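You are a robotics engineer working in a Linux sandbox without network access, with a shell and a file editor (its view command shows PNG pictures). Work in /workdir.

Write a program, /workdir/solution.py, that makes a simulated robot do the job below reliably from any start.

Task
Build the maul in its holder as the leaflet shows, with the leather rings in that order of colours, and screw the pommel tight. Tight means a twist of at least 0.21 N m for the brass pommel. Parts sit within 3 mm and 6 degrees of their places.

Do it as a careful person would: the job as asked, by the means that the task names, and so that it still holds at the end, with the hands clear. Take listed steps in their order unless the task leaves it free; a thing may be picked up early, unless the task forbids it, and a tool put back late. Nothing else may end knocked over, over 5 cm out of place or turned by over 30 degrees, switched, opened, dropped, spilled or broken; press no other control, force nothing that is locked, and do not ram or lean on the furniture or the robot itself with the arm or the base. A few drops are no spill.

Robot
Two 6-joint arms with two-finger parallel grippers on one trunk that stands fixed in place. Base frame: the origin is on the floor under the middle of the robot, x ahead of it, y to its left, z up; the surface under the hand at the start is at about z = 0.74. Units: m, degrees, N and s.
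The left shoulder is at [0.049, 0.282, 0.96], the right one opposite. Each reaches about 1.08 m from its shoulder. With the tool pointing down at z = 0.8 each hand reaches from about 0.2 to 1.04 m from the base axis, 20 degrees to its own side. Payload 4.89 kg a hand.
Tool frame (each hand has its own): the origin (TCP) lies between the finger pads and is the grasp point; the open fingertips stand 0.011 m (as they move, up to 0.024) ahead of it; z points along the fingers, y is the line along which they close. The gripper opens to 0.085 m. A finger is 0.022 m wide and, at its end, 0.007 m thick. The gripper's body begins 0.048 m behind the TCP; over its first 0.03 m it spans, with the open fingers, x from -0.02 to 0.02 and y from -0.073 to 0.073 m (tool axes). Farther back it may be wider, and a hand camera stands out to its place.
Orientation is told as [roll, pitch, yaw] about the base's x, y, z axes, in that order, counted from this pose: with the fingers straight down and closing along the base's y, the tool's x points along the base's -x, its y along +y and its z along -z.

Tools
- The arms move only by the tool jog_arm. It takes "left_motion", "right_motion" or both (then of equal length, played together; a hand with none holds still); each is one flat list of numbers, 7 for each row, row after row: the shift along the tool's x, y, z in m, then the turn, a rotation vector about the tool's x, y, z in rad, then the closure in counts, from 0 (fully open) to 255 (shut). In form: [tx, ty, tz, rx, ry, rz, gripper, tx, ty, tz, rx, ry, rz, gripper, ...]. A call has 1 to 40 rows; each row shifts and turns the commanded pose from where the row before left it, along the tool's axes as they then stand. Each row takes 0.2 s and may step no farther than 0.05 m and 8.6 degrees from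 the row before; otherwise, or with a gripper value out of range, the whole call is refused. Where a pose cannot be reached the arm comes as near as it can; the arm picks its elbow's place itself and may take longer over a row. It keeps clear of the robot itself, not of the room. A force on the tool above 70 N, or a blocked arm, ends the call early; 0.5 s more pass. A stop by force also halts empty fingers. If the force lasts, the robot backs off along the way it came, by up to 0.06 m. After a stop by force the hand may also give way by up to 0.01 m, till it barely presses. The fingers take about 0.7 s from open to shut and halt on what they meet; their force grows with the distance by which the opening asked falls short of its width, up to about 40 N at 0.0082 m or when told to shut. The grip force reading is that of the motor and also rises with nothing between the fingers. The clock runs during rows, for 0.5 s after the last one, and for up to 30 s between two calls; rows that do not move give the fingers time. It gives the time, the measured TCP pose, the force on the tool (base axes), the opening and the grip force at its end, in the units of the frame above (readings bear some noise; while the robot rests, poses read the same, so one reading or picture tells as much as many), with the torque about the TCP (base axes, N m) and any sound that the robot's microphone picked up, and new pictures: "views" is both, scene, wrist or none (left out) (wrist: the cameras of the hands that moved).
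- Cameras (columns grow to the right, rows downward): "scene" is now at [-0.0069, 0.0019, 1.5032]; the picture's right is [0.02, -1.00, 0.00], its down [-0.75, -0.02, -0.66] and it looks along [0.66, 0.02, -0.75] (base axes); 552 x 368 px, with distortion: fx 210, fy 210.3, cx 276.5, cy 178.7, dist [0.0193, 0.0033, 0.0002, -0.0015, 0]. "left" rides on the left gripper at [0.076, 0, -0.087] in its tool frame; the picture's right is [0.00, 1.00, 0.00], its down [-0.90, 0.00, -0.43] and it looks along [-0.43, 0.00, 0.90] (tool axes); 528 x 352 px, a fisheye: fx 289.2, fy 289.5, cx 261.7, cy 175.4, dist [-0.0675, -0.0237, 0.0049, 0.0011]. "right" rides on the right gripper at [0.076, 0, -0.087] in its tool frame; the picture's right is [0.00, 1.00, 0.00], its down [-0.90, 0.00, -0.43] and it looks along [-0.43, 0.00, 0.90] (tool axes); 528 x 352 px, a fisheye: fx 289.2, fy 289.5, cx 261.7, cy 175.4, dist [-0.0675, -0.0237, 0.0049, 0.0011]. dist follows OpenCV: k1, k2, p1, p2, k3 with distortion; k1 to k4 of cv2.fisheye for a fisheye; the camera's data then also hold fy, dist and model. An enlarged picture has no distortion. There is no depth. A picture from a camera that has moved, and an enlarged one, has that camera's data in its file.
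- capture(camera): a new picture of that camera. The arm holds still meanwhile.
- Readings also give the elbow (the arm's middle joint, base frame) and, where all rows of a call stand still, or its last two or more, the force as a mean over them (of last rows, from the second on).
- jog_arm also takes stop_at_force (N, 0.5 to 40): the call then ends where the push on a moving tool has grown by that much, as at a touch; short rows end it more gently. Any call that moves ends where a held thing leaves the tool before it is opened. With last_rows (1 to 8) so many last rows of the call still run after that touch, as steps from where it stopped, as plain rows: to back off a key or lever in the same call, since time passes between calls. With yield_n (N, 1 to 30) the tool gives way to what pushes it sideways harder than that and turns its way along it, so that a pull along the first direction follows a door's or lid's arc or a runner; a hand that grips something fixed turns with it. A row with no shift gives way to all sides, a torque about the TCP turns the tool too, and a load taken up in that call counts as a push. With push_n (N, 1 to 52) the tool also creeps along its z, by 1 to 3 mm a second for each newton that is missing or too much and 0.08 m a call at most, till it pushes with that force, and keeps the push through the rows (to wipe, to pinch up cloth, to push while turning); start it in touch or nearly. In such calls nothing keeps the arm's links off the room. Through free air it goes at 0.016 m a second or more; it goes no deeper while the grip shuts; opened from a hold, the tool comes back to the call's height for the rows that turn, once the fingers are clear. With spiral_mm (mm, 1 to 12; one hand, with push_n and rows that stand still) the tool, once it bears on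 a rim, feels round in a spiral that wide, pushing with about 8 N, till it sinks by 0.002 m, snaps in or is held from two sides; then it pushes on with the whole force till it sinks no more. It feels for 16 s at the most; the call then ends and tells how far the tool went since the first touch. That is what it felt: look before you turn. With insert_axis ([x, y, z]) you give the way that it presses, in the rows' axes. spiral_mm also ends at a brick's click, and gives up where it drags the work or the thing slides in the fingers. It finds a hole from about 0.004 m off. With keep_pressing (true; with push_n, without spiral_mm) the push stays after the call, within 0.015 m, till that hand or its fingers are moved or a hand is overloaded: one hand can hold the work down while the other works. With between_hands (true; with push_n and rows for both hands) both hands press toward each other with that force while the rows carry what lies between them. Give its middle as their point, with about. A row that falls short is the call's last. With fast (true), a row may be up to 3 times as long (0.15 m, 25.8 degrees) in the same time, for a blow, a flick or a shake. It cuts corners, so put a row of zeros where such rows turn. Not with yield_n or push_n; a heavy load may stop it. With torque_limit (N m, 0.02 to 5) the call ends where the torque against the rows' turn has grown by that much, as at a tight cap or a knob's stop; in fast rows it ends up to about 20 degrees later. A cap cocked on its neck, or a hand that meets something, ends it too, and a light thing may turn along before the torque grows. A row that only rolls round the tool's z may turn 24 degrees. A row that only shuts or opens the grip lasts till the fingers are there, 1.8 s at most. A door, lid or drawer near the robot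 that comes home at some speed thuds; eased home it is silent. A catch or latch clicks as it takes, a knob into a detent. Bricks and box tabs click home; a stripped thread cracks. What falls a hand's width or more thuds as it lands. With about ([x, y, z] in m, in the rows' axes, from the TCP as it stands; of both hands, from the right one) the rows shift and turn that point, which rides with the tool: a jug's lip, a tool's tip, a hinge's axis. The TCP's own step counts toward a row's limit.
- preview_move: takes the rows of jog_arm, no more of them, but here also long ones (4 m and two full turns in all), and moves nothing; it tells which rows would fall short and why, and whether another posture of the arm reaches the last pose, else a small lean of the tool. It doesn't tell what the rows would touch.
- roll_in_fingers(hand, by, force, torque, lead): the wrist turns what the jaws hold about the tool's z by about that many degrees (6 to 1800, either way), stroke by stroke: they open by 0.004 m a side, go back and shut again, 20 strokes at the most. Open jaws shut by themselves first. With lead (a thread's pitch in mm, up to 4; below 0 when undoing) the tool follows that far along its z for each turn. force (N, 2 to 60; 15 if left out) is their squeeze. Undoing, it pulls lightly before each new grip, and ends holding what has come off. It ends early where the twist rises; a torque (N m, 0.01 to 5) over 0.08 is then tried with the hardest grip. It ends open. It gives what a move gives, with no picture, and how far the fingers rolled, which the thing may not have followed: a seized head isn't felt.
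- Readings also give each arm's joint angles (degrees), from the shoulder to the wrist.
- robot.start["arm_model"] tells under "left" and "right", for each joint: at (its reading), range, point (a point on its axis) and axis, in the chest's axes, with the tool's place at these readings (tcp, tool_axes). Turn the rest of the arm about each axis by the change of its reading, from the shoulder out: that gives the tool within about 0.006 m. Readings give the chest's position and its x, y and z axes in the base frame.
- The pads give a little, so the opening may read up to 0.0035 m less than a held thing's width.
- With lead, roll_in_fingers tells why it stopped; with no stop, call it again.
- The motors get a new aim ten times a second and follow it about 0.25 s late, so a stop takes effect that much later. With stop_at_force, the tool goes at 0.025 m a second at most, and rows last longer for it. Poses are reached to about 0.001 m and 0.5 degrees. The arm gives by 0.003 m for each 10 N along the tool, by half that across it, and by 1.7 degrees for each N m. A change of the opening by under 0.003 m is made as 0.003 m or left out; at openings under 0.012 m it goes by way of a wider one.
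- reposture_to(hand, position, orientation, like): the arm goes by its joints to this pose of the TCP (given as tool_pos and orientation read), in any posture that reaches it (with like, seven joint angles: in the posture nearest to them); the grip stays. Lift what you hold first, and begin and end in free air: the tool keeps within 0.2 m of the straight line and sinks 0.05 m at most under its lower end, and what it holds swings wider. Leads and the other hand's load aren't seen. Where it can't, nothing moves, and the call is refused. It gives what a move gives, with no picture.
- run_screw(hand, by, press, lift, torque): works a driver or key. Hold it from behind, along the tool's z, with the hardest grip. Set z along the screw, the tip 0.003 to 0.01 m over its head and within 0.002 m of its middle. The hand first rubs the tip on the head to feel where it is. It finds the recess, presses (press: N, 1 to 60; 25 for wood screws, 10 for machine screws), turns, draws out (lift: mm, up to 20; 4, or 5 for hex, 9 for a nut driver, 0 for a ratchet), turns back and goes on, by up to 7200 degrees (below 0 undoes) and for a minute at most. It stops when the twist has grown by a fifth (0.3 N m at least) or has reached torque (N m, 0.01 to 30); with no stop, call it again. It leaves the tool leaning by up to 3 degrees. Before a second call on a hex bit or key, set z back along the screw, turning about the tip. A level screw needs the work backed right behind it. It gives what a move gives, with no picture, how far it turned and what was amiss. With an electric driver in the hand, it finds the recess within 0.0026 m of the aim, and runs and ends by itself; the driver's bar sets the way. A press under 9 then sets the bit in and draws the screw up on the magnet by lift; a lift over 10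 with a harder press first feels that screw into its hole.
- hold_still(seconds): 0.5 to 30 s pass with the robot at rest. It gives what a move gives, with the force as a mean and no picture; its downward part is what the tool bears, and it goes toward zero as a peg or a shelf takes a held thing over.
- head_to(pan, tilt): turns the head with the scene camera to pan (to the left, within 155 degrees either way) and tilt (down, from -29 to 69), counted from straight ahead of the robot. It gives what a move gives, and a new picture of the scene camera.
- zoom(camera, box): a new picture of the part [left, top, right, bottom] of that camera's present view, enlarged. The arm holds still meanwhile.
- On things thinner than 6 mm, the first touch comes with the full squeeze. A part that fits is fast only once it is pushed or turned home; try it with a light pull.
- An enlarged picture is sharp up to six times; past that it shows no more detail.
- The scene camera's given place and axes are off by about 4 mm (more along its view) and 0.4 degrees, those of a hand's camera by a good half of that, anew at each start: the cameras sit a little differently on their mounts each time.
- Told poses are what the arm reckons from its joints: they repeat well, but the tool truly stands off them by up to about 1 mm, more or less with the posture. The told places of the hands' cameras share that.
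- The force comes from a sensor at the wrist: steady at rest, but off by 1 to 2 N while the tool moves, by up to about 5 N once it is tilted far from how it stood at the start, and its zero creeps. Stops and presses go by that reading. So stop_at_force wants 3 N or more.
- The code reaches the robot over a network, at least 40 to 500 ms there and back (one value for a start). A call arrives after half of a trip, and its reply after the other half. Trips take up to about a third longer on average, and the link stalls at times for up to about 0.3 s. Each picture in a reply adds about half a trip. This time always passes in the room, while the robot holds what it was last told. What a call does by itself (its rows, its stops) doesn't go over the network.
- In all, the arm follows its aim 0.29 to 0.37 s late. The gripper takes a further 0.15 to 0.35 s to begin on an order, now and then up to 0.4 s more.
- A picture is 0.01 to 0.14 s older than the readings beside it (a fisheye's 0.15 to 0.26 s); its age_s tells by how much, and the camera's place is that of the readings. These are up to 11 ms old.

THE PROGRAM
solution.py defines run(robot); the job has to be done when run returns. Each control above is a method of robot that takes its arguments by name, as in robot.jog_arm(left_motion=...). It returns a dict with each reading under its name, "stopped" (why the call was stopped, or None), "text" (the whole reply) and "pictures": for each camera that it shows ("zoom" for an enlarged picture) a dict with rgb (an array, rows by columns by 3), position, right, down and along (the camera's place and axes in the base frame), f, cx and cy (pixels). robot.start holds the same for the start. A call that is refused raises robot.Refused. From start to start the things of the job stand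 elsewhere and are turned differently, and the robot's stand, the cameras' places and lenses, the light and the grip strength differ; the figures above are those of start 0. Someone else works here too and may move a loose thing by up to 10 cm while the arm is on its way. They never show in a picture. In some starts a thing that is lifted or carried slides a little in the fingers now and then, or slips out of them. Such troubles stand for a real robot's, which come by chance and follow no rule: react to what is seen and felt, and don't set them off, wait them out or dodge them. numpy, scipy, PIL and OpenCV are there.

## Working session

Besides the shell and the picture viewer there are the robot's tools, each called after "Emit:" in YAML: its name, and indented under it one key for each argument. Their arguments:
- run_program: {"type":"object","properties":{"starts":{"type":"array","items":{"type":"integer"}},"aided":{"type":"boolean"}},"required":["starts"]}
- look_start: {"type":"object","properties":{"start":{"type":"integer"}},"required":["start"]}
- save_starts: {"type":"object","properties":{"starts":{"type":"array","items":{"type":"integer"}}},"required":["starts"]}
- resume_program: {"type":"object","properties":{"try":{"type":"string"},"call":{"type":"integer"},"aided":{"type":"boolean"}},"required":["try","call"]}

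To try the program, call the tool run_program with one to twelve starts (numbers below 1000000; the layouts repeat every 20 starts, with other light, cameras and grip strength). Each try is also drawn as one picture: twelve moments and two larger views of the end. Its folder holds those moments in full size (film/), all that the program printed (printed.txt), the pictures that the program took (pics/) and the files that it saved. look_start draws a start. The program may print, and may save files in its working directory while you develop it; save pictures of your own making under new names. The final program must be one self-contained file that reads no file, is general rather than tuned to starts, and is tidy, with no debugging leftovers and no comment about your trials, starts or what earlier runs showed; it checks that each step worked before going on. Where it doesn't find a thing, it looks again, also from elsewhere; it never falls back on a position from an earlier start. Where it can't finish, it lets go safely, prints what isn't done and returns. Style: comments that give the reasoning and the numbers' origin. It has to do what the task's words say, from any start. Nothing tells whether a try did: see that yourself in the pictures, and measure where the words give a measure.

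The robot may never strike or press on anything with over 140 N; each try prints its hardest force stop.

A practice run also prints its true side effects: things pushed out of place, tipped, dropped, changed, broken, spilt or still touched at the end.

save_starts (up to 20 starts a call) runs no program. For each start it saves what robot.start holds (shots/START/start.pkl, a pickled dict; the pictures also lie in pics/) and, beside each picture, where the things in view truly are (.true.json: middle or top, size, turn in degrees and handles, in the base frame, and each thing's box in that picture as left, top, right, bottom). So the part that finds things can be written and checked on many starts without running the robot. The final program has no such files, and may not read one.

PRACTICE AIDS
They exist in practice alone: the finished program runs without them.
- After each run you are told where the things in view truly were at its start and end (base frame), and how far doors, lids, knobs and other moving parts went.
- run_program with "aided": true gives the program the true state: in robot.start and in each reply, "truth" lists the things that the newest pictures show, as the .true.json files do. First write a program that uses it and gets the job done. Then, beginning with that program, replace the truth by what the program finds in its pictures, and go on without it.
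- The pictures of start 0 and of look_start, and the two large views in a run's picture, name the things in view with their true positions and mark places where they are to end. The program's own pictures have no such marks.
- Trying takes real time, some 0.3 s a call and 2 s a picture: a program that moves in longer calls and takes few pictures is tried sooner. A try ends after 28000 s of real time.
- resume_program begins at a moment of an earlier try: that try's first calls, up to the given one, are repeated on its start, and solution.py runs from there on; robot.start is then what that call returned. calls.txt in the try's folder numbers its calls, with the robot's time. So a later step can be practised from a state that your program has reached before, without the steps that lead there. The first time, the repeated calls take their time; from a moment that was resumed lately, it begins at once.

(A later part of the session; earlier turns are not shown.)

```bash
cd /workdir && cat src/d_arm.py src/e_survey.py
```

```text
# ---- An arm with its hand and camera --------------------------------------------------------------
class Link:
    """The line to the robot; it keeps the newest readings."""

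    def __init__(self, robot):
        self.robot, self.readings = robot, dict(robot.start)

    def call(self, tool, **arguments):
        try:
            reply = getattr(self.robot, tool)(**arguments)
        except self.robot.Refused as refusal:
            raise Trouble(f"{tool} was refused: {refusal}") from None
        self.readings.update(reply)
        return reply

    def zoom(self, name, camera, points, least):
        """An enlarged picture round the points; `least` is the width in pixels of the sharpest one."""
        pixels = camera.project(np.asarray(points))
        half = np.minimum(np.maximum(np.ptp(pixels, axis=0), least) / 2, camera.size / 2)
        middle = np.clip((pixels.min(0) + pixels.max(0)) / 2, half, camera.size - half)
        box = [int(round(v)) for v in (*(middle - half), *(middle + half))]
        return View(self.call("zoom", camera=name, box=box)["pictures"]["zoom"])


def stations(poses, step):
    """Poses along straight lines, no farther apart than `step` and 8 degrees (a row may turn 8.6)."""
    for a, b in zip(poses, poses[1:]):
        n = max(1, int(np.ceil(max(np.linalg.norm((b - a)[:3]) / step, np.linalg.norm((b - a)[3:]) / 8))))
        yield from (a + (b - a) * k / n for k in range(1, n + 1))


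class Arm:
    def __init__(self, link, name):
        self.link, self.name, self.side = link, name, 1 if name == "left" else -1
        self.closure, self.aim, self.aim_axes = 0, self.position, self.axes
        self.load = None                          # the part in the fingers, in the tool's axes
        self.camera = View(link.readings["pictures"][name])
        self.mount = (self.camera.position - self.position) @ self.axes, self.camera.axes @ self.axes
        self.camera_error = np.zeros(3)           # in the camera's own axes
        model = link.readings["arm_model"][name]
        chest, chest_axes = np.array(link.readings["chest position"]), np.array(link.readings["chest axes"])
        self.real = [k for k, axis in enumerate(model["axis"]) if any(axis)]    # one entry is a blank
        self.rest, self.limits = (np.array(model[key])[self.real] for key in ("at", "range"))
        self.pivots = chest + np.array(model["point"])[self.real] @ chest_axes
        self.hinges = unit(np.array(model["axis"])[self.real] @ chest_axes)
        self.rest_tool, self.rest_yaw = (self.position, self.axes), self.reading("orientation")[2]

    def reading(self, key):
        return np.array(self.link.readings[f"{self.name}_{key}"], float)

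    @property
    def position(self):
        return self.reading("tool_pos")

    @property
    def axes(self):
        roll, pitch, yaw = self.reading("orientation")
        return tool_axes(yaw, -pitch, roll)

    @property
    def pose(self):
        _, pitch, yaw = self.reading("orientation")
        return np.array([*self.position, yaw + 360 * round((self.wound(self.joints) - yaw) / 360), -pitch])

    def wound(self, joints):
        """Roughly the hand's yaw, counted on past half a turn, so that the joints unwind the right way."""
        return self.rest_yaw + (joints - self.rest) @ self.hinges[:, 2]

    def is_at(self, pose):
        return np.all(np.abs(self.pose - pose) < [0.005, 0.005, 0.005, 1, 1])

    @property
    def wrist(self):
        """The last joint's angle, counted about the tool's z; the two arms count it opposite ways."""
        return self.joints[5] * np.sign(self.hinges[5] @ self.rest_tool[1][:, 2])

    @property
    def opening(self):
        return float(self.reading("grip_width"))

    @property
    def twist(self):
        """The torque with which the hand turns about its z."""
        return float(-self.reading("ft_torque") @ self.axes[:, 2])

    @property
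    def joints(self):
        return self.reading("joint angles")[self.real]

    @property
    def carried(self):
        return Part(self.load.kind, self.position + self.axes @ self.load.place, self.axes @ self.load.axes)

    def note_load(self, part):
        self.load = Part(part.kind, (part.place - self.position) @ self.axes, self.axes.T @ part.axes)

    def grip(self, part):
        """Shut the fingers on a part with their full force, which they have from 8.2 mm short of its width."""
        self.jog([], grip_width(part.kind) - 0.009)
        axis, closing = part.axes[:, 2], self.axes[:, 1]
        # The pads turn its axis square to the line along which they close.
        square = turn(np.cross(closing, axis), np.degrees(axis @ closing)) @ part.axes
        self.note_load(replace(part, axes=square))

    def holds(self):
        """Whether the fingers still stand as far apart as their load is wide (the pads give by 3.5 mm)."""
        return self.load is not None and -0.0045 < self.opening - grip_width(self.load.kind) < 0.002

    def pose_for(self, place, yaw):
        """The pose that holds the load upright at a place."""
        up = self.load.axes[:, 2]
        tilt = np.degrees(np.arctan2(-up[0], -up[2]))
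        return np.array([*(place - tool_axes(yaw, tilt) @ self.load.place), yaw, tilt])

    def free_length(self):
        """How far the rod may stand up through the load before it meets the gripper's body or the box on it."""
        lengths = np.arange(0, 0.25, 0.001)
        x, _, z = (self.load.place + lengths[:, None] * self.load.axes[:, 2]).T
        meets = (z < -0.045) & (x > -0.028) | (z < -0.081) & (x > -0.06)
        return lengths[np.argmax(meets)] if meets.any() else np.inf

    def chain(self, joints):
        """The joints' pivots and axes and the tool's place and axes, for these joint angles."""
        steps = Rotation.from_rotvec(np.radians(joints - self.rest)[:, None] * self.hinges).as_matrix()
        turned, moved, pivots, hinges = np.eye(3), np.zeros(3), [], []
        for pivot, hinge, step in zip(self.pivots, self.hinges, steps):
            pivots.append(turned @ pivot + moved)
            hinges.append(turned @ hinge)
            turned, moved = turned @ step, moved + turned @ (pivot - step @ pivot)
        return np.array(pivots), np.array(hinges), turned @ self.rest_tool[0] + moved, turned @ self.rest_tool[1]

    def solve(self, pose, joints):
        """Joint angles for a pose, by Newton steps from the given ones; None if it is out of easy reach."""
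        goal, behind = tool_axes(*pose[3:]), pose[3] - self.wound(joints)
        if abs(behind) > 60:
            joints = joints + np.eye(6)[5] * behind * self.hinges[5, 2]
        for _ in range(25):
            pivots, hinges, position, axes = self.chain(joints)
            error = np.append(pose[:3] - position, Rotation.from_matrix(goal @ axes.T).as_rotvec())
            if np.abs(error).max() < 5e-4:
                # Keep off the stops, a stretched elbow and a straight wrist: the arm loses its way there.
                inside = np.all((joints > self.limits[:, 0] + 6) & (joints < self.limits[:, 1] - 6))
                return joints if inside and joints[2] > 14 and 20 < joints[4] < 160 else None
            jacobian = np.hstack([np.cross(hinges, position - pivots), hinges]).T
            step = np.degrees(np.linalg.solve(jacobian.T @ jacobian + 1e-5 * np.eye(6), jacobian.T @ error))
            joints = joints + step * min(1, 25 / np.abs(step).max())
        return None

    def spheres(self, joints, opening):
        """Middles and radii of spheres that enclose the forearm, the hand and its load."""
        pivots, _, position, axes = self.chain(joints)
        tip, half = fingertip(opening), opening / 2
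        finger = [(0.005, half + 0.003, tip - 0.006, 0.007), (-0.005, half + 0.003, tip - 0.006, 0.007),
                  (0, half + 0.006, tip - 0.02, 0.012), (0, half + 0.013, tip - 0.045, 0.018),
                  (0, 0.046, -0.068, 0.026)]
        hand = np.array([*finger, *[(x, -y, z, r) for x, y, z, r in finger],
                         (0, 0, -0.07, 0.025), (0, 0, -0.115, 0.04), (0, 0, -0.165, 0.042),    # body
                         (-0.038, 0, -0.101, 0.026), (0.08, 0, -0.099, 0.026),                  # box, camera
                         (0, 0, -0.242, 0.062)])                                                # wrist
        if self.load:
            width, height = SIZE[self.load.kind]
            hand = np.vstack([hand, *[[*(self.load.place + self.load.axes[:, 2] * z), width / 2 if z < 0.07 else 0.01]
                                      for z in np.arange(min(width, height) / 2, height, 0.03)]])
        links = np.vstack([np.linspace(pivots[4], pivots[3], 3), np.linspace(pivots[3], pivots[2], 6)[1:]])
        return np.vstack([position + hand[:, :3] @ axes.T, links]), np.append(hand[:, 3], [0.06] * len(links))

    def distance(self, spheres):
        """How far spheres keep from this arm, less 10 mm for the error of the two arms' models."""
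        middles, radii = self.spheres(self.joints, self.opening)
        return np.min(np.linalg.norm(spheres[0][:, None] - middles, axis=2) - spheres[1][:, None] - radii) - 0.01

    def jog(self, rows, opening=None, **options):
        """Play rows of shifts and turns, after bringing the fingers to an opening if one is given.

        A still row at the end lets the arm come to rest for a picture. Gives the reason of a stop.
        """
        if opening is not None:
            self.closure = int(np.clip(round(255 * (1 - opening / 0.085)), 0, 255))
            rows = [np.zeros(6), np.zeros(6), *rows]
        rows = [[*row, self.closure] for row in [*rows, np.zeros(6)]]
        for first in range(0, len(rows), 40):
            motion = [float(v) for row in rows[first:first + 40] for v in row]
            reply = self.link.call("jog_arm", **{f"{self.name}_motion": motion}, **options)
            if reply["stopped"]:
                break
        # Rows count from the commanded pose, which is not told. It is tracked and drawn part of the
        # way towards the readings, which scatter round it by 0.3 mm and 0.2 degrees from move to
        # move; after the arm has been stopped or turned aside it is set to them.
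        off = self.position - self.aim
        self.aim = self.aim + off * (1.0 if reply["stopped"] or np.linalg.norm(off) > 0.0015 else 0.4)
        off = Rotation.from_matrix(self.aim_axes.T @ self.axes).as_rotvec(degrees=True)
        self.aim_axes = self.aim_axes @ turn(off, 1.0 if np.linalg.norm(off) > 0.7 else 0.25)
        return reply["stopped"]

    def follow(self, poses, opening=None):
        """Move through the poses along straight lines, and make sure that the last was reached."""
        rows = []
        for pose in stations([self.pose, *poses], 0.03 if self.load else 0.04):
            axes = tool_axes(*pose[3:])
            rows.append([*(pose[:3] - self.aim) @ self.aim_axes,
                         *Rotation.from_matrix(self.aim_axes.T @ axes).as_rotvec()])
            self.aim, self.aim_axes = pose[:3], axes
        stopped = self.jog(rows, opening)
        if stopped or np.linalg.norm(self.position - poses[-1][:3]) > 0.005:
            raise Trouble(f"the {self.name} arm fell short: {stopped or 'out of reach'}")

    def feel(self, legs, force=5.0):
        """Move straight from goal to goal, each (place, length of a row), until something is touched.

        The arm stops 0.3 s late, so rows of about 1 mm are used where a touch is to be expected.
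        """
        rows = []
        for goal, step in legs:
            way, self.aim = goal - self.aim, goal
            n = max(1, int(np.ceil(np.linalg.norm(way) / step)))
            rows += [[*way @ self.aim_axes / n, 0, 0, 0]] * n
        return self.jog(rows, stop_at_force=force)

    def roll(self, degrees, pitch=0.0, **options):
        """Turn about the tool's z, following a thread of this pitch (mm); such a row may turn 24 degrees."""
        n, sink = int(abs(degrees) / 23) + 1, pitch / 1000 * degrees / 360
        self.aim, self.aim_axes = self.aim + self.aim_axes[:, 2] * sink, self.aim_axes @ turn(Z, degrees)
        return self.jog([[0, 0, sink / n, 0, 0, np.radians(degrees / n)]] * n, **options)

    def look(self, points):
        """An enlarged picture of these points by the hand's camera, with its place corrected."""
        self.camera.position = self.position + self.axes @ self.mount[0]
        self.camera.axes = self.mount[1] @ self.axes.T
        view = self.link.zoom(self.name, self.camera, points, 88)      # 528 / 6: sharp up to six times
        view.position = view.position + self.camera_error @ view.axes
        return view

    def fingers(self):
        """The two fingers, pads and links, as solids that hide things in a picture."""
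        width, tip = self.opening, fingertip(self.opening)
        solids = []
        for side in (1, -1):
            inner = side * width / 2
            solids += [block((-0.012, 0.012), (inner, inner + side * 0.008), (tip + 0.001, tip - 0.04)),
                       block((-0.009, 0.009), (inner, inner + side * 0.015), (tip - 0.005, tip - 0.04)),
                       block((-0.018, 0.018), (inner, inner + side * 0.035), (tip - 0.036, -0.09))]
        return [self.position + solid @ self.axes.T for solid in solids]

    def calibrate(self):
        """Find the camera's true place from where it sees the finger pads, until two openings agree on it."""
        agreed = False
        for width in (0.03, 0.055, 0.04, 0.065, 0.02, 0.045):      # a narrow one first: it is fitted more surely
            self.jog([], width)
            corners = block((-0.02, 0.02), (-width / 2 - 0.014, width / 2 + 0.014), (-0.012, 0.03))
            view = self.look(self.position + corners @ self.axes.T)
            sight, level = unit(self.position + self.axes[:, 2] * 0.015 - view.position), self.axes[:, 1]
            fit = max((locate(view, pad_edges(self.opening), self.position + sight * depth, self.axes,
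                              [(level, 0.008), (np.cross(sight, level), 0.008), (sight, 0.008)], [(sight, 0.3)])
                       for depth in (0, -0.005, 0.005)), key=lambda fit: fit.support)
            if fit.support > 0.75:
                error = view.axes @ (self.position - fit.place)
                if agreed and np.linalg.norm(error) < 0.0012:
                    self.camera_error = self.camera_error + error / 2
                    return
                self.camera_error, agreed = self.camera_error + error, True
        print(f"The {self.name} camera did not make out its fingers well; its measures may be a little off.")


# ---- Finding the parts and what stands round them -------------------------------------------------
AREA = (0.27, 0.96, -0.48, 0.48)      # x from, to, y from, to: the part of the bench that the hands can reach
LEVELS = (0.0, PLATE_HEIGHT, PLATE_HEIGHT + SOCKET_DEPTH)
CHANCE = 0.65           # a whole part bears out 0.8 or more of its edges; other things seldom reach this much


def likeness(colours, kind):
    """1 for the kind's own colour, 0 for others. Brightness counts less, as it depends on the shade."""
    return np.exp(-np.sum(((colours - np.float32(COLOUR[kind])) / np.float32([0.7, 0.25, 0.28])) ** 2, -1))


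def top_face(kind):
    """Points on the face that looks up, halfway between its bore and its rim."""
    width, height = {"rod": (0.026, FOOT_HEIGHT), "holder": (0.057, SOCKET_DEPTH), "pommel": (0.018, 0.02)}.get(
        kind) or (0.66 * SIZE[kind][0], SIZE[kind][1])
    return circle(width, height, 12)[1:]


def fitted(view, part, reach, hidden=()):
    """The part as the picture shows it. One on end keeps its level; any other may lean on something."""
    sight, close = unit(part.middle - view.position), view.pixel_size(part.middle) < 0.0004
    if part.on_end:
        turns, depth = [(Z, 30)] * (part.kind in ("rod", "holder")), [(sight, 0.004)] * close
    else:
        ahead = heading(yaw_of(part.axes[:, 2]))
        turns, depth = [(Z, 15), (np.cross(Z, ahead), 15), (ahead, 10)], [(sight, 0.015)]
    fit = locate(view, SHAPE[part.kind], part.place, part.axes, [(X, reach), (Y, reach), *depth], turns, hidden)
    seen = Part(part.kind, fit.place, fit.axes, fit.support).settled()
    # From close by, the apparent size tells the distance to about 3 mm. Needing more speaks against the fit.
    farther = (seen.lowest - part.lowest if part.on_end else min(0.0, seen.lowest - TABLE)) / sight[2]
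    seen.place, seen.support = seen.place - sight * farther, seen.support - 50 * max(0.0, abs(farther) - 0.003)
    if part.kind == "head":      # a fifth of its outline is lost against the equally pale table
        seen.support = min(1.0, seen.support / 0.8)
    return seen


def ways_to_lie(part):
    """Attitudes in which a part may have come to rest here, close enough together for a fit to reach any other."""
    leans = {"rod": [0], "pommel": [0, 18, 54, 90, 126, 162, 180]}.get(part.kind, [0, 18, 42, 66, 90])
    ways = []
    for lean in leans:        # on end it may also stand on the holder's plate or socket
        for yaw, up in itertools.product(range(0, 360, 30), [0.004]) if lean % 180 else itertools.product([0], LEVELS):
            ways.append(replace(part, axes=turn(Z, yaw) @ turn(Y, lean)).resting(part.middle, TABLE + up))
    return ways


def peaks(score, least):
    """Flat indices of a map's eight highest peaks above a level; they lie at least five cells apart."""
    found = np.flatnonzero((score == ndimage.maximum_filter(score, 9)) & (score > least))
    return found[np.argsort(-score.ravel()[found])][:8]


def sightings(view, kinds, area):
    """Upright parts of these kinds within an area (x from, to, y from, to): by colour, then by outline."""
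    colours, found = view.colours(), []
    xs, ys = np.arange(*area[:2], 0.003), np.arange(*area[2:], 0.003)
    for kind in kinds:
        level = TABLE + PLATE_HEIGHT * (kind == "holder")
        grid, face = block(xs, ys, [level]), top_face(kind)
        middle = face.mean(0)
        alike = likeness(colours, kind)
        score = sample(alike, view.project(grid[:, None] + face)).mean(1)
        if kind == "head":       # as pale as the table, so it is told by its dark bore
            bright = sample(colours[..., 0].copy(), view.project(grid[:, None] + np.vstack([middle, face[::3]])))
            score *= np.clip(bright[:, 1:].min(1) - bright[:, 0], 0, 1)
        else:                    # the colour must end at the rim
            score -= 0.7 * sample(alike, view.project(grid[:, None] + middle + 2.2 * (face - middle))).mean(1)
        score = (score * view.shows(view.project(grid + middle))).reshape(len(xs), len(ys))
        found += [fitted(view, Part(kind, grid[peak], np.eye(3)), 0.007) for peak in peaks(score, 0.25)]
    return [part for part in found if part.support > CHANCE]


def new_edges(view, before, known):
    """How strongly each pixel shows an edge that an earlier picture lacks, the known things aside."""
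    def edges(image):
        smooth = cv2.GaussianBlur(image, (0, 0), 0.8)
        return np.linalg.norm(np.dstack([cv2.Sobel(smooth, cv2.CV_32F, *d) / 8 for d in ((1, 0), (0, 1))]), axis=2)

    # The margins allow for grain, and the root for pale parts on the pale table.
    new = np.sqrt(np.maximum(edges(view.image) - 1.3 * ndimage.maximum_filter(edges(before.image), 3) - 0.004, 0))
    new[view.cover([solid for thing in known for solid in thing.solids(0.004)], 2)] = 0
    return new


def spots(view, image, width):
    """Places, at the height of a lying part's middle, where an image has bright patches of about this width."""
    xs, ys = np.arange(*AREA[:2], 0.003), np.arange(*AREA[2:], 0.003)
    grid = block(xs, ys, [TABLE + 0.018])
    score = ndimage.gaussian_filter(sample(image, view.project(grid)).reshape(len(xs), len(ys)), width / 0.006)
    return grid[peaks(score, 0.3 * score.max())]


def fallen_rod(view, new):
    """The rod as it most likely lies: where new edges run on from a patch of brass. None if there is no such patch.

    Its shiny shaft has no clear outline to fit. This is good to about 7 mm, half the room between open fingers.
    """
    band = cv2.GaussianBlur(new, (0, 0), 0.003 / view.pixel_size(np.array([0.6, 0, TABLE])))
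    brass = likeness(view.colours(), "rod") * (ndimage.maximum_filter(band, 9) > 0.1)
    attitudes = [turn(Z, yaw) @ turn(Y, 94) for yaw in range(360)]        # resting on its foot and its tip

    def evidence(rod):
        shaft = rod.place + np.outer(np.linspace(0.03, 0.19, 33), rod.axes[:, 2])
        return np.sort(sample(band, view.project(shaft)))[5:20].mean()    # the fainter half, less what may be hidden

    return max((Part("rod", foot - axes[:, 2] * FOOT_HEIGHT / 2, axes) for foot in spots(view, brass, 0.012)
                for axes in attitudes), key=evidence, default=None)


def best_sightings(seen, wanted):
    """The clearest sightings, no more of a kind than are wanted and only one to a place."""
    wanted, parts = list(wanted), []
    # The rod has the better claim to its place, as its foot also passes for the ferrule.
    for part in sorted(seen, key=lambda part: -part.support - 0.25 * (part.kind == "rod")):
        if part.kind in wanted and all(span(part.place, other.place) > 0.025 for other in parts):
            wanted.remove(part.kind)
            parts.append(part)
    return parts


def clutter(view, known):
    """Mask of what is neither bare table nor one of the known things.

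    A leaflet is as pale as the table but is covered in print, so marks that lie near
    each other are merged; thin lines that are left over, like the table's edge, are no obstacle.
    """
    colours, grey = view.colours(), np.log(view.rgb.astype(np.float32).mean(2) + 20)
    fine = cv2.GaussianBlur(grey, (0, 0), 1.6) - cv2.GaussianBlur(grey, (0, 0), 0.6)
    lines = fine > 3.8 * np.median(np.abs(fine))         # darker than their sides by more than the grain
    marks = lines | (np.hypot(colours[..., 1], colours[..., 2]) > 0.22) | (colours[..., 0] < -1.2)
    marks &= ~view.cover([solid for thing in known for solid in thing.solids(0.003)], 2)
    pixel = view.pixel_size(np.array([0.75, 0, TABLE]))

    def oval(width, height):
        return cv2.getStructuringElement(cv2.MORPH_ELLIPSE, (int(width / pixel) | 1, int(height / pixel) | 1))

    merged = ndimage.binary_fill_holes(cv2.morphologyEx(marks.astype(np.uint8), cv2.MORPH_CLOSE, oval(0.08, 0.025)))
    return cv2.morphologyEx(merged.astype(np.uint8), cv2.MORPH_OPEN, oval(0.018, 0.018))


CELL, MAP_CORNER, MAP_CELLS = 0.008, np.array([0.28, -0.64, TABLE]), (105, 161, 55)


def room_map(view, mask):
    """For each cell over the bench, the distance to anything that may stand there.

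    One picture gives no depth, but what stands on the table reaches no higher than its patch in
    the picture does, and nothing on this bench is taller than a leaflet (0.27 m).
    """
    cells = MAP_CORNER + CELL * np.moveaxis(np.indices(MAP_CELLS), 0, -1)
    covered = sample(mask.astype(np.float32), view.project(cells)) > 0.5
    taken = np.logical_and.accumulate(covered, axis=2) & (cells[..., 2] < TABLE + 0.27)
    return (ndimage.distance_transform_edt(~taken) - ndimage.distance_transform_edt(taken)) * CELL
```

```bash
cd /workdir && cat src/f_plan.py dev/drop.py
```

```text
# ---- Planning: which hand takes a part, and how it gets there ---------------------------------------
# Upright, the gripper's body meets the rod's tip 68 mm above the part. From this tilt on the rod
# passes beside the whole hand, so that the part can be led right down.
LEAN = 36.0
QUARTER = 45.0          # from this tilt one way to the same the other way, a lying part is stood up
HOVER = 0.085           # a part is measured from this far above its grip, clear of the tallest loose one
LIFT = 0.04             # parts are carried this low where there is room, so that a slip does no harm
SURE = 0.72             # a sighting with more support than this is a part, and not a guess


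def spread(kind):
    """The opening with which the fingers come down round a part."""
    return grip_width(kind) + (0.03 if kind == "rod" else 0.014)


def grip_pose(part, yaw, tilt):
    """The pose for gripping a part, with the pads as far down it as they can go without touching the table."""
    axes, tip = tool_axes(yaw, tilt), fingertip(grip_width(part.kind))
    if not part.upright:
        # Tilted, a pad's corner hangs 8 mm lower than its end, so the pads go only just past the middle.
        middle = part.place + part.axes[:, 2] * 0.06 if part.kind == "rod" else part.middle     # where it balances
        past = 0.008 if part.kind in ("rod", "head") else 0.003 if tilt else 0.005
        return np.array([*(middle + axes[:, 2] * (past - tip)), yaw, tilt])
    low = {"rod": ROD_LENGTH - 0.06, "head": 0.03, "pommel": 0.004}.get(part.kind, 0.002)
    corner = np.array([0.011 * (tilt > 0), 0, tip])
    # A tilted pad covers most of the part's height where the part's axis passes just ahead of its lowest corner.
    ahead = 0.0 if not tilt else 0.002 if tilt >= LEAN else 0.004
    return np.array([*(part.place + Z * low - heading(yaw) * ahead - axes @ corner), yaw, tilt])


def grip_yaws(part):
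    """A part on end can be gripped from any side; any other only where the pads close across its level diameter."""
    if part.on_end:
        return np.arange(-120.0, 121.0, 15.0)
    return yaw_of(part.axes[:, 2]) + np.arange(-360, 361, 180)


def righting(part, yaw, tilt):
    """The change of the hand's tilt that stands a fallen part up, or lays an upturned one on its side; else 0."""
    lean = np.degrees(np.arctan2(part.axes[:, 2] @ heading(yaw), part.axes[2, 2]))
    ends = (0, 180, -180) if part.kind not in ONE_WAY_UP else (0,) if abs(lean) < 100 else (0, 90, -90, 270, -270)
    return next((lean - end for end in ends if abs(tilt + lean - end) < QUARTER + 10), 0.0)


def station_yaw(arm):
    """At the holder each hand comes from its own side, so that the two cameras look at right angles."""
    return -45.0 * arm.side


def park_pose(arm):
    """High and to the side, where the head camera sees past the arm."""
    return np.array([0.52, 0.44 * arm.side, 1.12, 0.0, 0.0])


class Bench:
    """What is known to stand on the bench."""

    def __init__(self):
        self.holder, self.loose, self.built, self.room = None, [], [], None

    def seat(self, step):
        """Where the underside of the part of this step belongs."""
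        below = FOOT_HEIGHT * (step > 0) + sum(SIZE[kind][1] for kind in ORDER[1:step])
        return self.holder.place + Z * below

    def clearance(self, spheres, but=None):
        """Distance of spheres from the known things, and from the room that unknown things may take up."""
        middles, radii = spheres
        known = min(np.min(thing.distance(middles) - radii)
                    for thing in [self.holder, *self.built, *self.loose] if thing is not but)
        unknown = ndimage.map_coordinates(self.room, ((middles - MAP_CORNER) / CELL).T, order=1, cval=1.0)
        return np.array([known, np.min(unknown - radii)])

    def ease(self, arm, pose, opening, but=None):
        """How much room a hand has to come down to a pose, up to what it needs; -inf if it cannot."""
        joints = arm.solve(pose, arm.joints)
        if joints is None or arm.solve(raised(pose, HOVER), joints) is None:
            return -np.inf
        known, unknown = self.clearance(arm.spheres(joints, opening), but)
        # The map of unknown things errs on the safe side, so it weighs less than the known ones.
        return 3 * min(known, 0.012) + min(unknown, 0.015) if unknown > -0.035 else -np.inf

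    def grips(self, arms, kind, tilts, tried):
        """Ways to grip a loose part of this kind, the best first: (arm, part, pose).

        `tilts` maps each tilt to what it is worth, in terms of ease. Grips like those `tried` rank lower.
        """
        ways = []
        for part, arm in itertools.product([part for part in self.loose if part.kind == kind], arms):
            merit = 0.1 * part.upright + min(part.support, SURE) - 0.01 * abs(part.place[1] - 0.3 * arm.side)
            # Where something stands beside a lying rod's balance point, it is gripped farther along.
            shifts = (0, 0.03, 0.06, 0.09) if kind == "rod" and not part.upright else (0,)
            for yaw, tilt, shift in itertools.product(
                    grip_yaws(part), tilts if part.upright else (0.0, -QUARTER, QUARTER), shifts):
                worth = tilts[tilt] if part.upright else 0.02 * bool(righting(part, yaw, tilt)) - abs(tilt) / 9000
                pose = grip_pose(part, yaw, tilt) + [*(part.axes[:, 2] * shift), 0, 0]
                again = sum(span(pose, old) < 0.02 and np.abs(pose - old)[3:].max() < 20 for old in tried)
                score = self.ease(arm, pose, spread(kind), part) - abs(yaw - station_yaw(arm)) / 30000
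                if score > -np.inf:
                    ways.append((score + merit + worth - 0.008 * again - 0.25 * shift, arm, part, pose))
        return [way[1:] for way in sorted(ways, key=lambda way: -way[0])]

    def free_poses(self, arm, tilt):
        """Poses for setting the load down at this tilt, with room to grip it again; the best first."""
        ways = []
        for spot, yaw in itertools.product(block(np.arange(0.42, 0.75, 0.06), np.arange(-0.3, 0.31, 0.06), [0]),
                                           np.arange(-120.0, 121.0, 30.0)):
            axes = tool_axes(yaw, tilt)
            part = Part(arm.load.kind, np.zeros(3), axes @ arm.load.axes).resting(spot)
            pose = np.array([*(part.place - axes @ arm.load.place), yaw, tilt])
            ease = min(self.ease(arm, at, spread(part.kind) + 0.02) for at in (pose, grip_pose(part, yaw, -QUARTER)))
            ways.append((ease - 0.01 * span(spot, arm.position) - abs(yaw - arm.pose[3]) / 60000, pose))
        return [pose for score, pose in sorted(ways, key=lambda way: -way[0]) if score > 0]

    def route(self, arm, goal, other, opening):
        """Poses that lead to the goal, straight or round the holder at some height; None if no way is free."""
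        start, goal = tuple(arm.pose), tuple(goal)

        def clearance(joints):
            spheres = arm.spheres(joints, opening)
            return np.minimum(self.clearance(spheres), [other.distance(spheres) if other else 1.0, 1.0])

        last = arm.solve(np.array(goal), arm.joints)
        if last is None or clearance(last)[0] < -0.005:
            return None
        # Nowhere may the hand come much nearer to things than it has to at its ends.
        least = np.min([clearance(arm.joints), clearance(last), [0.01, 0.0]], axis=0) - [0.003, 0.01]

        @functools.cache
        def toll(a, b):
            """What a leg costs, as a length, for passing within 25 mm of things."""
            joints, total = arm.joints, 0.0
            for pose in stations(np.array([a, b]), 0.02) if a != b else ():
                joints = arm.solve(pose, joints)
                if joints is None or np.any((free := clearance(joints)) < least):
                    return np.inf
                total += np.maximum(0.025 - free, 0) @ [6, 2]
            return total

        def length(route):
            """With a load, a stretch counts for more the higher it is carried."""
            way = np.array(route)
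            steps, height = np.diff(way[:, :3], axis=0), (way[1:, 2] + way[:-1, 2]) / 2 - TABLE
            return np.sum(np.linalg.norm(steps, axis=1) + 10 * bool(arm.load) * height * np.hypot(*steps.T[:2]))

        corners = [start, goal] + [self.holder.place + heading(a) * r for r in (0.12, 0.22) for a in range(0, 360, 45)]
        routes = [(start, goal)] + [
            (start, (*start[:2], low, *start[3:]), (*corner[:2], low, *goal[3:]), (*corner[:2], high, *goal[3:]),
             (*goal[:2], high, *goal[3:]), goal)
            for corner in corners for low in (start[2], *np.arange(0.84, 1.15, 0.05))
            for high in np.arange(goal[2], 1.16, 0.05)]
        best, lowest = None, np.inf
        for rank, route in enumerate(sorted(routes, key=length)):
            cost = length(route)
            if cost >= lowest or best and rank > 120:
                break
            for a, b in zip(route, route[1:]):
                cost += toll(a, b) if cost < lowest else 0
            if cost < lowest:
                best, lowest = route, cost
        return best and [np.array(b) for a, b in zip(best, best[1:]) if a != b or b is goal]



# ---- test drops (development only)
DROP_KINDS=set(os.environ.get('K','').split()) or KINDS_TO_DROP
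_dropped=set(); _rng=[None]; _truth=[[]]
_call2=Link.call
def _c2(self,tool,**kw):
    r=_call2(self,tool,**kw)
    if tool=='zoom' and kw['camera']=='scene' and r.get('truth'): _truth[0]=_truth[0]+r['truth']
    return r
Link.call=_c2
_survey=Job.survey
def _s2(self):
    _truth[0]=[]; _survey(self)
    kind=ORDER[self.step]; w=round(SIZE[kind][0]*1000); out=set()
    for x in _truth[0]:
        if x['name'] in('core rod','maul head','brass ferrule','brass pommel','leather ring') and (x.get('tilt',0)>2 or x['foot_top_z'][0]>0.742 and span(x['centre'],self.tip)>0.003 or (kind in x['name'] or round(x['size'][0]*1000)==w) and span(x['centre'],self.tip)>0.003):
            out.add(f"{x['name']} {x['centre']} {x['size']} tilt {x.get('tilt')} yaw {x.get('yaw')} z {x['foot_top_z']}")
    log('   TRUTH',*out); log('   LOOSE',*[f'{p.middle[:2]*1000} {p.support:.2f}' for p in self.bench.loose if p.kind==kind])
Job.survey=_s2
def _dropper(name):
    f=getattr(Job,name)
    def g(self,arm):
        if self.step not in _dropped and arm.load.kind in DROP_KINDS:
            _dropped.add(self.step)
            if _rng[0] is None: _rng[0]=np.random.default_rng(SEED+int(self.link.robot.start['left_tool_pos'][1]*1e4))
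            rng=_rng[0]; a=station_yaw(arm)+180+rng.uniform(-90,90)
            if arm.load.kind=='rod': at=self.bench.holder.place+heading(a)*rng.uniform(0.02,0.07)+Z*0.04
            else: at=self.tip+Z*ABOVE_TIP+heading(a)*rng.uniform(*RANGE)
            self.travel(arm,arm.pose_for(at,station_yaw(arm)))
            log('DROP',arm.load.kind,'off',(at-self.tip)[:2]*1000); arm.jog([],arm.opening+0.012)
            raise Trouble('test drop')
        return f(self,arm)
    setattr(Job,name,g)
_dropper('thread'); _dropper('set_rod')
class _Stop(BaseException): pass
_add=Job.add
def _add2(self,*a):
    if self.step>=STOP:
        for arm in self.arms: self.park(arm)
        self.head_view(np.vstack([block((0.28, 0.95), (-0.62, 0.62), [TABLE]), [0.95, 0, TABLE + 0.3]]))
        raise _Stop
    return _add(self,*a)
Job.add=_add2
_run3=run
def run(robot):
    try: _run3(robot)
    except _Stop: print('stopped as planned')
```

```bash
cd /workdir && sed -n 1,260p src/g_job.py
```

```text
# ---- The job ----------------------------------------------------------------------------------------
ABOVE_TIP = 0.036                     # from here a hand's own camera sees the rod's tip past its load
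POMMEL_DROP = 0.004                   # the pommel's thread begins this far up its bore
TIGHT = 0.21                          # N m, as the task asks; the wrist's sensor is good to about 0.02
WRIST_END = 165.0                     # the last joint's stops are at 175 degrees


class Job:
    def __init__(self, robot):
        self.link = Link(robot)
        self.arms = [Arm(self.link, "left"), Arm(self.link, "right")]
        self.bench = Bench()
        self.head_camera, self.first_view = None, None
        self.obstacles = False        # mask of what is in the way, in pictures like the first view
        self.drift = np.zeros(3)      # what the head camera's places are off by
        self.refuted = []             # sightings that a closer look did not bear out
        self.tried = []               # the grips tried in this step
        self.taken_from = None        # the pose in which the load can be put back; None once it must stay
        self.over_seat = False        # whether the part of this step has been over its seat

    @property
    def step(self):
        return len(self.bench.built)

    @property
    def tip(self):
        return self.bench.holder.place + Z * ROD_LENGTH

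    def other(self, arm):
        return self.arms[arm is self.arms[0]]

    # -- Moving about
    def park(self, arm):
        goal = park_pose(arm)
        if not arm.is_at(goal):
            route = self.bench.room is not None and self.bench.route(arm, goal, self.other(arm), arm.opening)
            # Without a map: straight up is always free, and 1.04 m is above the rod and the leaflets.
            arm.follow(route or [raised(arm.pose, max(0.0, 1.04 - arm.position[2])), goal])

    def travel(self, arm, goal, opening=None):
        width, other = opening or arm.opening, self.other(arm)
        route = self.bench.route(arm, goal, other, width)
        if route is None and other.load is None:
            self.park(other)
            route = self.bench.route(arm, goal, other, width)
        if route is None:
            raise Trouble(f"the {arm.name} arm has no free way")
        arm.follow(route, opening)

    def hover(self, arm, pose, height, opening=None):
        """Go to a height above a pose, with the other arm out of the way of coming down to it."""
        joints, other = arm.solve(pose, arm.joints), self.other(arm)
        if joints is None or other.distance(arm.spheres(joints, 0.085)) < 0.01:
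            self.park(other)
        self.travel(arm, raised(pose, height), opening)

    def post(self, arm):
        """Where a hand stands to watch the rod from the side."""
        yaw = station_yaw(arm)
        return np.array([*(self.tip + Z * 0.03 - heading(yaw) * 0.12), yaw, LEAN])

    def watch(self, arm):
        if not arm.is_at(self.post(arm)) or arm.opening < 0.06:
            self.travel(arm, self.post(arm), 0.075)

    # -- Finding things
    def head_view(self, points):
        view = self.link.zoom("scene", self.head_camera, points, 92)        # 552 / 6: sharp up to six times
        view.position = view.position + self.drift
        return view

    def scan(self, kinds):
        """Sightings by the head camera, in two enlarged halves of the bench."""
        seen = []
        for ys in ((AREA[2], 0.02), (-0.02, AREA[3])):
            view = self.head_view(block(AREA[:2], (ys[0] - 0.04, ys[1] + 0.04), (TABLE, TABLE + 0.07)))
            seen += sightings(view, kinds, (*AREA[:2], *ys))
        return seen

    def search(self, kinds):
        """Sightings by the hands' cameras from above, one quarter of the bench after another."""
        for x, arm in itertools.product((0.72, 0.46), self.arms):
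            arm.follow([np.array([x - 0.04, 0.2 * arm.side, 1.1, 0, 0])], 0.085)
            area = (x - 0.2, x + 0.2, *sorted((-0.03 * arm.side, 0.42 * arm.side)))
            view = arm.look(block(area[:2], area[2:], [TABLE]))
            self.park(arm)
            yield sightings(view, kinds, area)

    def find_holder(self):
        """Find the socket and measure it from close by. That also tells how far off the head camera is."""
        self.head_camera = View(self.link.call("head_to", pan=0, tilt=50)["pictures"]["scene"])
        from_head = self.scan({"holder"})
        for seen in itertools.chain([from_head], self.search({"holder"})):
            for guess, arm in itertools.product(best_sightings(seen, ["holder"] * 2), self.arms):
                arm.follow([np.array([*(guess.place + Z * 0.29), station_yaw(arm), 0])], 0.075)     # above all else
                holder = fitted(arm.look(guess.place + circle(SOCKET_WIDTH + 0.06, 0.005)), guess, 0.028)
                self.park(arm)
                if holder.support > SURE:
                    self.bench.holder, self.drift = holder, (holder.place - guess.place) * (seen is from_head)
                    return
        raise Trouble("the holder was not found")

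    def survey(self):
        """Find the loose parts, and map whatever else stands on the bench."""
        bench, wanted = self.bench, ORDER[self.step:]
        fixed = [bench.holder, *bench.built]
        for arm in self.arms:
            self.park(arm)
        wide = self.head_view(np.vstack([block((0.28, 0.95), (-0.62, 0.62), [TABLE]), [0.95, 0, TABLE + 0.3]]))
        seen = []
        for more in itertools.chain([self.scan(set(wanted))], self.search(set(wanted))):
            seen += [part for part in more if span(part.place, bench.holder.place) > SOCKET_WIDTH / 2]
            # What lies in the midst of other things is likely a drawing, or belongs to another kit.
            crowded, rated = clutter(wide, seen + fixed), []
            for part in seen:
                doubtful = sample(crowded, wide.project(part.place)) or any(
                    old.kind == part.kind and span(old.place, part.place) < 0.005 for old in self.refuted)
                rated.append(replace(part, support=part.support - 0.3 * doubtful))
            bench.loose = best_sightings(rated, wanted)
            sure = [part for part in bench.loose if part.support > SURE]
            if len(sure) == len(wanted):
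                break
        if self.first_view and wanted[0] not in [part.kind for part in sure]:
            guesses = self.guesses(wide, new_edges(wide, self.first_view, sure + bench.built))
            bench.loose += [replace(part, support=SURE - 0.04 * (1 + rank)) for rank, part in enumerate(guesses)]
        self.first_view = self.first_view or wide
        # What was once in the way stays on the map, or a wrong guess could cut a hole in it.
        self.obstacles = self.obstacles | clutter(wide, bench.loose + fixed)
        bench.room = room_map(wide, self.obstacles)

    def guesses(self, view, new):
        """Where the next part may be if it is not standing on the table, the likeliest place first."""
        guess, holder = Part(ORDER[self.step], np.zeros(3), np.eye(3)), self.bench.holder
        if guess.kind == "rod":
            # Standing on the holder it looks much as if it lay pointing away, so a hand first looks from above.
            rod = fallen_rod(view, new)
            return [guess.resting(rod.middle, TABLE + LEVELS[-1]), rod] if rod else []
        # Where the bench has changed, and then where the maul hides it from the head camera.
        behind = holder.place + np.outer((0.055, 0.09, 0.125), heading(yaw_of(holder.place - view.position)))
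        return [guess.resting(spot) for spot in (*spots(view, new, 0.03), *behind)]

    # -- Taking a part and putting it down
    def measure(self, arm, part, anyhow):
        """A loose part as the hand over it sees it; None if it is not there. `anyhow`: it may lie in any way."""
        kind, guessed = part.kind, part.support <= SURE
        if kind == "rod" and not part.upright:                  # see fallen_rod
            return replace(part, support=1.0)
        size, height = SIZE[kind][0] + (0.05 if guessed else 0.03), part.cylinders()[0][2]
        view = arm.look(part.middle + lathe((size, -height / 2), (size, height / 2)))
        reach = 0.02 if guessed else 0.012
        seen = fitted(view, part, reach, arm.fingers())
        if anyhow and (guessed or seen.support < 0.8):          # one that lies as expected has 0.8 or more
            best = max((fitted(view, way, reach, arm.fingers()) for way in ways_to_lie(part)),
                       key=lambda way: way.support)
            seen = best if best.support > max(seen.support + 0.08, CHANCE) else seen
        colour = np.median(sample(view.colours(), view.project(seen.place + top_face(kind) @ seen.axes.T)), axis=0)
        if kind in RINGS and max(RINGS, key=lambda ring: likeness(colour, ring)) != kind:
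            return None
        return replace(seen, support=1.0) if seen.support > (CHANCE if guessed else 0.5) else None

    def choose_grip(self, kind):
        depth = self.tip[2] - self.bench.seat(self.step)[2]
        if kind == "pommel":
            tilts = {0.0: 0.0}                         # it is turned by the last joint
        elif kind == "rod":
            tilts = {0.0: 0.01, 18.0: 0.0}             # tilted any more, the camera loses sight of its foot
        else:                                          # upright, a low part would have to slide the last of the way
            tilts = {0.0: 0.0, LEAN: 0.09 if kind == "head" else 0.012 if depth > 0.064 else -0.005}
        for arm, part, pose in self.bench.grips(self.arms, kind, tilts, self.tried)[:20]:
            if self.bench.route(arm, raised(pose, HOVER), None, spread(kind)):
                self.tried.append(pose)
                return arm, part, pose
        raise Trouble(f"no {NAME[kind]} was found within reach")

    def reach_round(self, arm, part, pose):
        """Bring the open fingers down round a part; gives it as it is seen there, or None after going up again."""
        goal = pose[:3]
        stopped = arm.feel([(goal + Z * (HOVER - 0.015), 0.02), (goal + Z * 0.004, 0.04), (goal, 0.002)], 6.0)
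        if arm.position[2] - goal[2] < 0.003:
            if stopped:                                # it was the table
                arm.follow([raised(arm.pose, 0.003)])
            seen = self.measure(arm, part, anyhow=False)        # someone may have moved it meanwhile
            if seen and span(seen.middle, part.middle) < 0.004:
                return seen
        arm.follow([raised(arm.pose, goal[2] + HOVER - arm.position[2])])
        return None

    def take(self, kind):
        """Grip a part of this kind, however it lies, and lift it; gives the arm that holds it."""
        loose = self.bench.loose
        for _ in range(10):
            arm, part, pose = self.choose_grip(kind)
            self.hover(arm, pose, HOVER, spread(kind))
            seen = self.measure(arm, part, anyhow=True)
            loose.remove(part)
            if seen is None:
                self.refuted.append(part)
                if part.support > SURE:
                    raise Trouble(f"the {NAME[kind]} is no longer where it was seen")
                continue
            loose[:] = [other for other in loose if other.support > SURE or other.kind != kind]
            as_planned = seen.axes[:, 2] @ part.axes[:, 2] > PLUMB and span(seen.middle, part.middle) < 0.012
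            correction = grip_pose(seen, *pose[3:]) - grip_pose(part, *pose[3:])
            between = as_planned and self.reach_round(arm, seen, pose + correction)
            if between:
                arm.grip(between)
                self.taken_from = arm.pose
                if not arm.holds():
                    raise Trouble(f"the grip missed the {NAME[kind]}")
                arm.follow([raised(arm.pose, LIFT)])
                return arm
            loose.append(seen)
        raise Trouble(f"no hand got round the {NAME[kind]}")

    def let_go(self, arm, then=()):
        """Open the fingers and draw them straight up, until they are above what they held and the rod in it."""
        top = np.vstack(arm.carried.solids())[:, 2].max()
        if span(arm.position, self.tip) < 0.05:
            top = max(top, self.tip[2])
        opening, arm.load = min(max(arm.opening + 0.004, spread(arm.load.kind)), 0.085), None
        arm.follow([raised(arm.pose, max(0.02, top + 0.045 - arm.position[2])), *then], opening)

    def set_down(self, arm, pose):
        """Lower the load until it is felt to rest on the table, and let go of it."""
        self.hover(arm, pose, LIFT)
        arm.feel([(pose[:3] - Z * 0.012, 0.0015)], 4.0)         # slowly all the way: it may have slid in the fingers
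        self.bench.loose.append(arm.carried.settled().resting(arm.carried.middle))
        self.let_go(arm)

    def fetch(self, kind):
        """Take a part upright. One that has fallen over is first stood up again, a quarter turn at a time."""
        for _ in range(5):
            arm = self.take(kind)
            if arm.carried.upright:
                return arm
            # Where there was no room for a tilted grip, this only takes the part to a place that has it.
            poses = self.bench.free_poses(arm, arm.pose[4] + righting(arm.carried, *arm.pose[3:]))
            self.set_down(arm, next((pose for pose in poses[:20] if self.bench.route(
                arm, raised(pose, LIFT), None, arm.opening)), self.taken_from))
        raise Trouble(f"the {NAME[kind]} could not be stood up")

    # -- The rod
    def set_rod(self, arm):
        holder = self.bench.holder
        # A hexagon fits every 60 degrees: take the turn that is nearest to the hand's usual one.
        twist = yaw_of((holder.axes @ arm.carried.axes.T)[:, 0]) + arm.pose[3]
        yaw = station_yaw(arm) + (twist - station_yaw(arm) + 30) % 60 - 30
        above = holder.place + Z * (SOCKET_DEPTH + 0.008)
        self.travel(arm, arm.pose_for(above + Z * 0.015, yaw))
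        self.over_seat = True
        for _ in range(8):
            view = arm.look(holder.place + lathe((SOCKET_WIDTH + 0.012, 0), (SOCKET_WIDTH, 0.04)))
            rod = arm.carried
            foot = locate(view, FOOT, rod.place, rod.axes,
                          [(view.across(rod.place), 0.006), (Z, 0.04), (heading(yaw), 0.012)], [(Z, 6)], arm.fingers())
            if not arm.holds() or foot.support < 0.55:
                raise Trouble("the rod's foot is not to be seen under the hand")
            # The shaft runs from the foot through the grip, which shows whether it has swung in the fingers.
            along = unit(rod.place + rod.axes[:, 2] * (ROD_LENGTH - 0.045) - foot.place)
            rod = Part("rod", foot.place, turn(np.cross(foot.axes[:, 2], along), np.degrees(1)) @ foot.axes)
```

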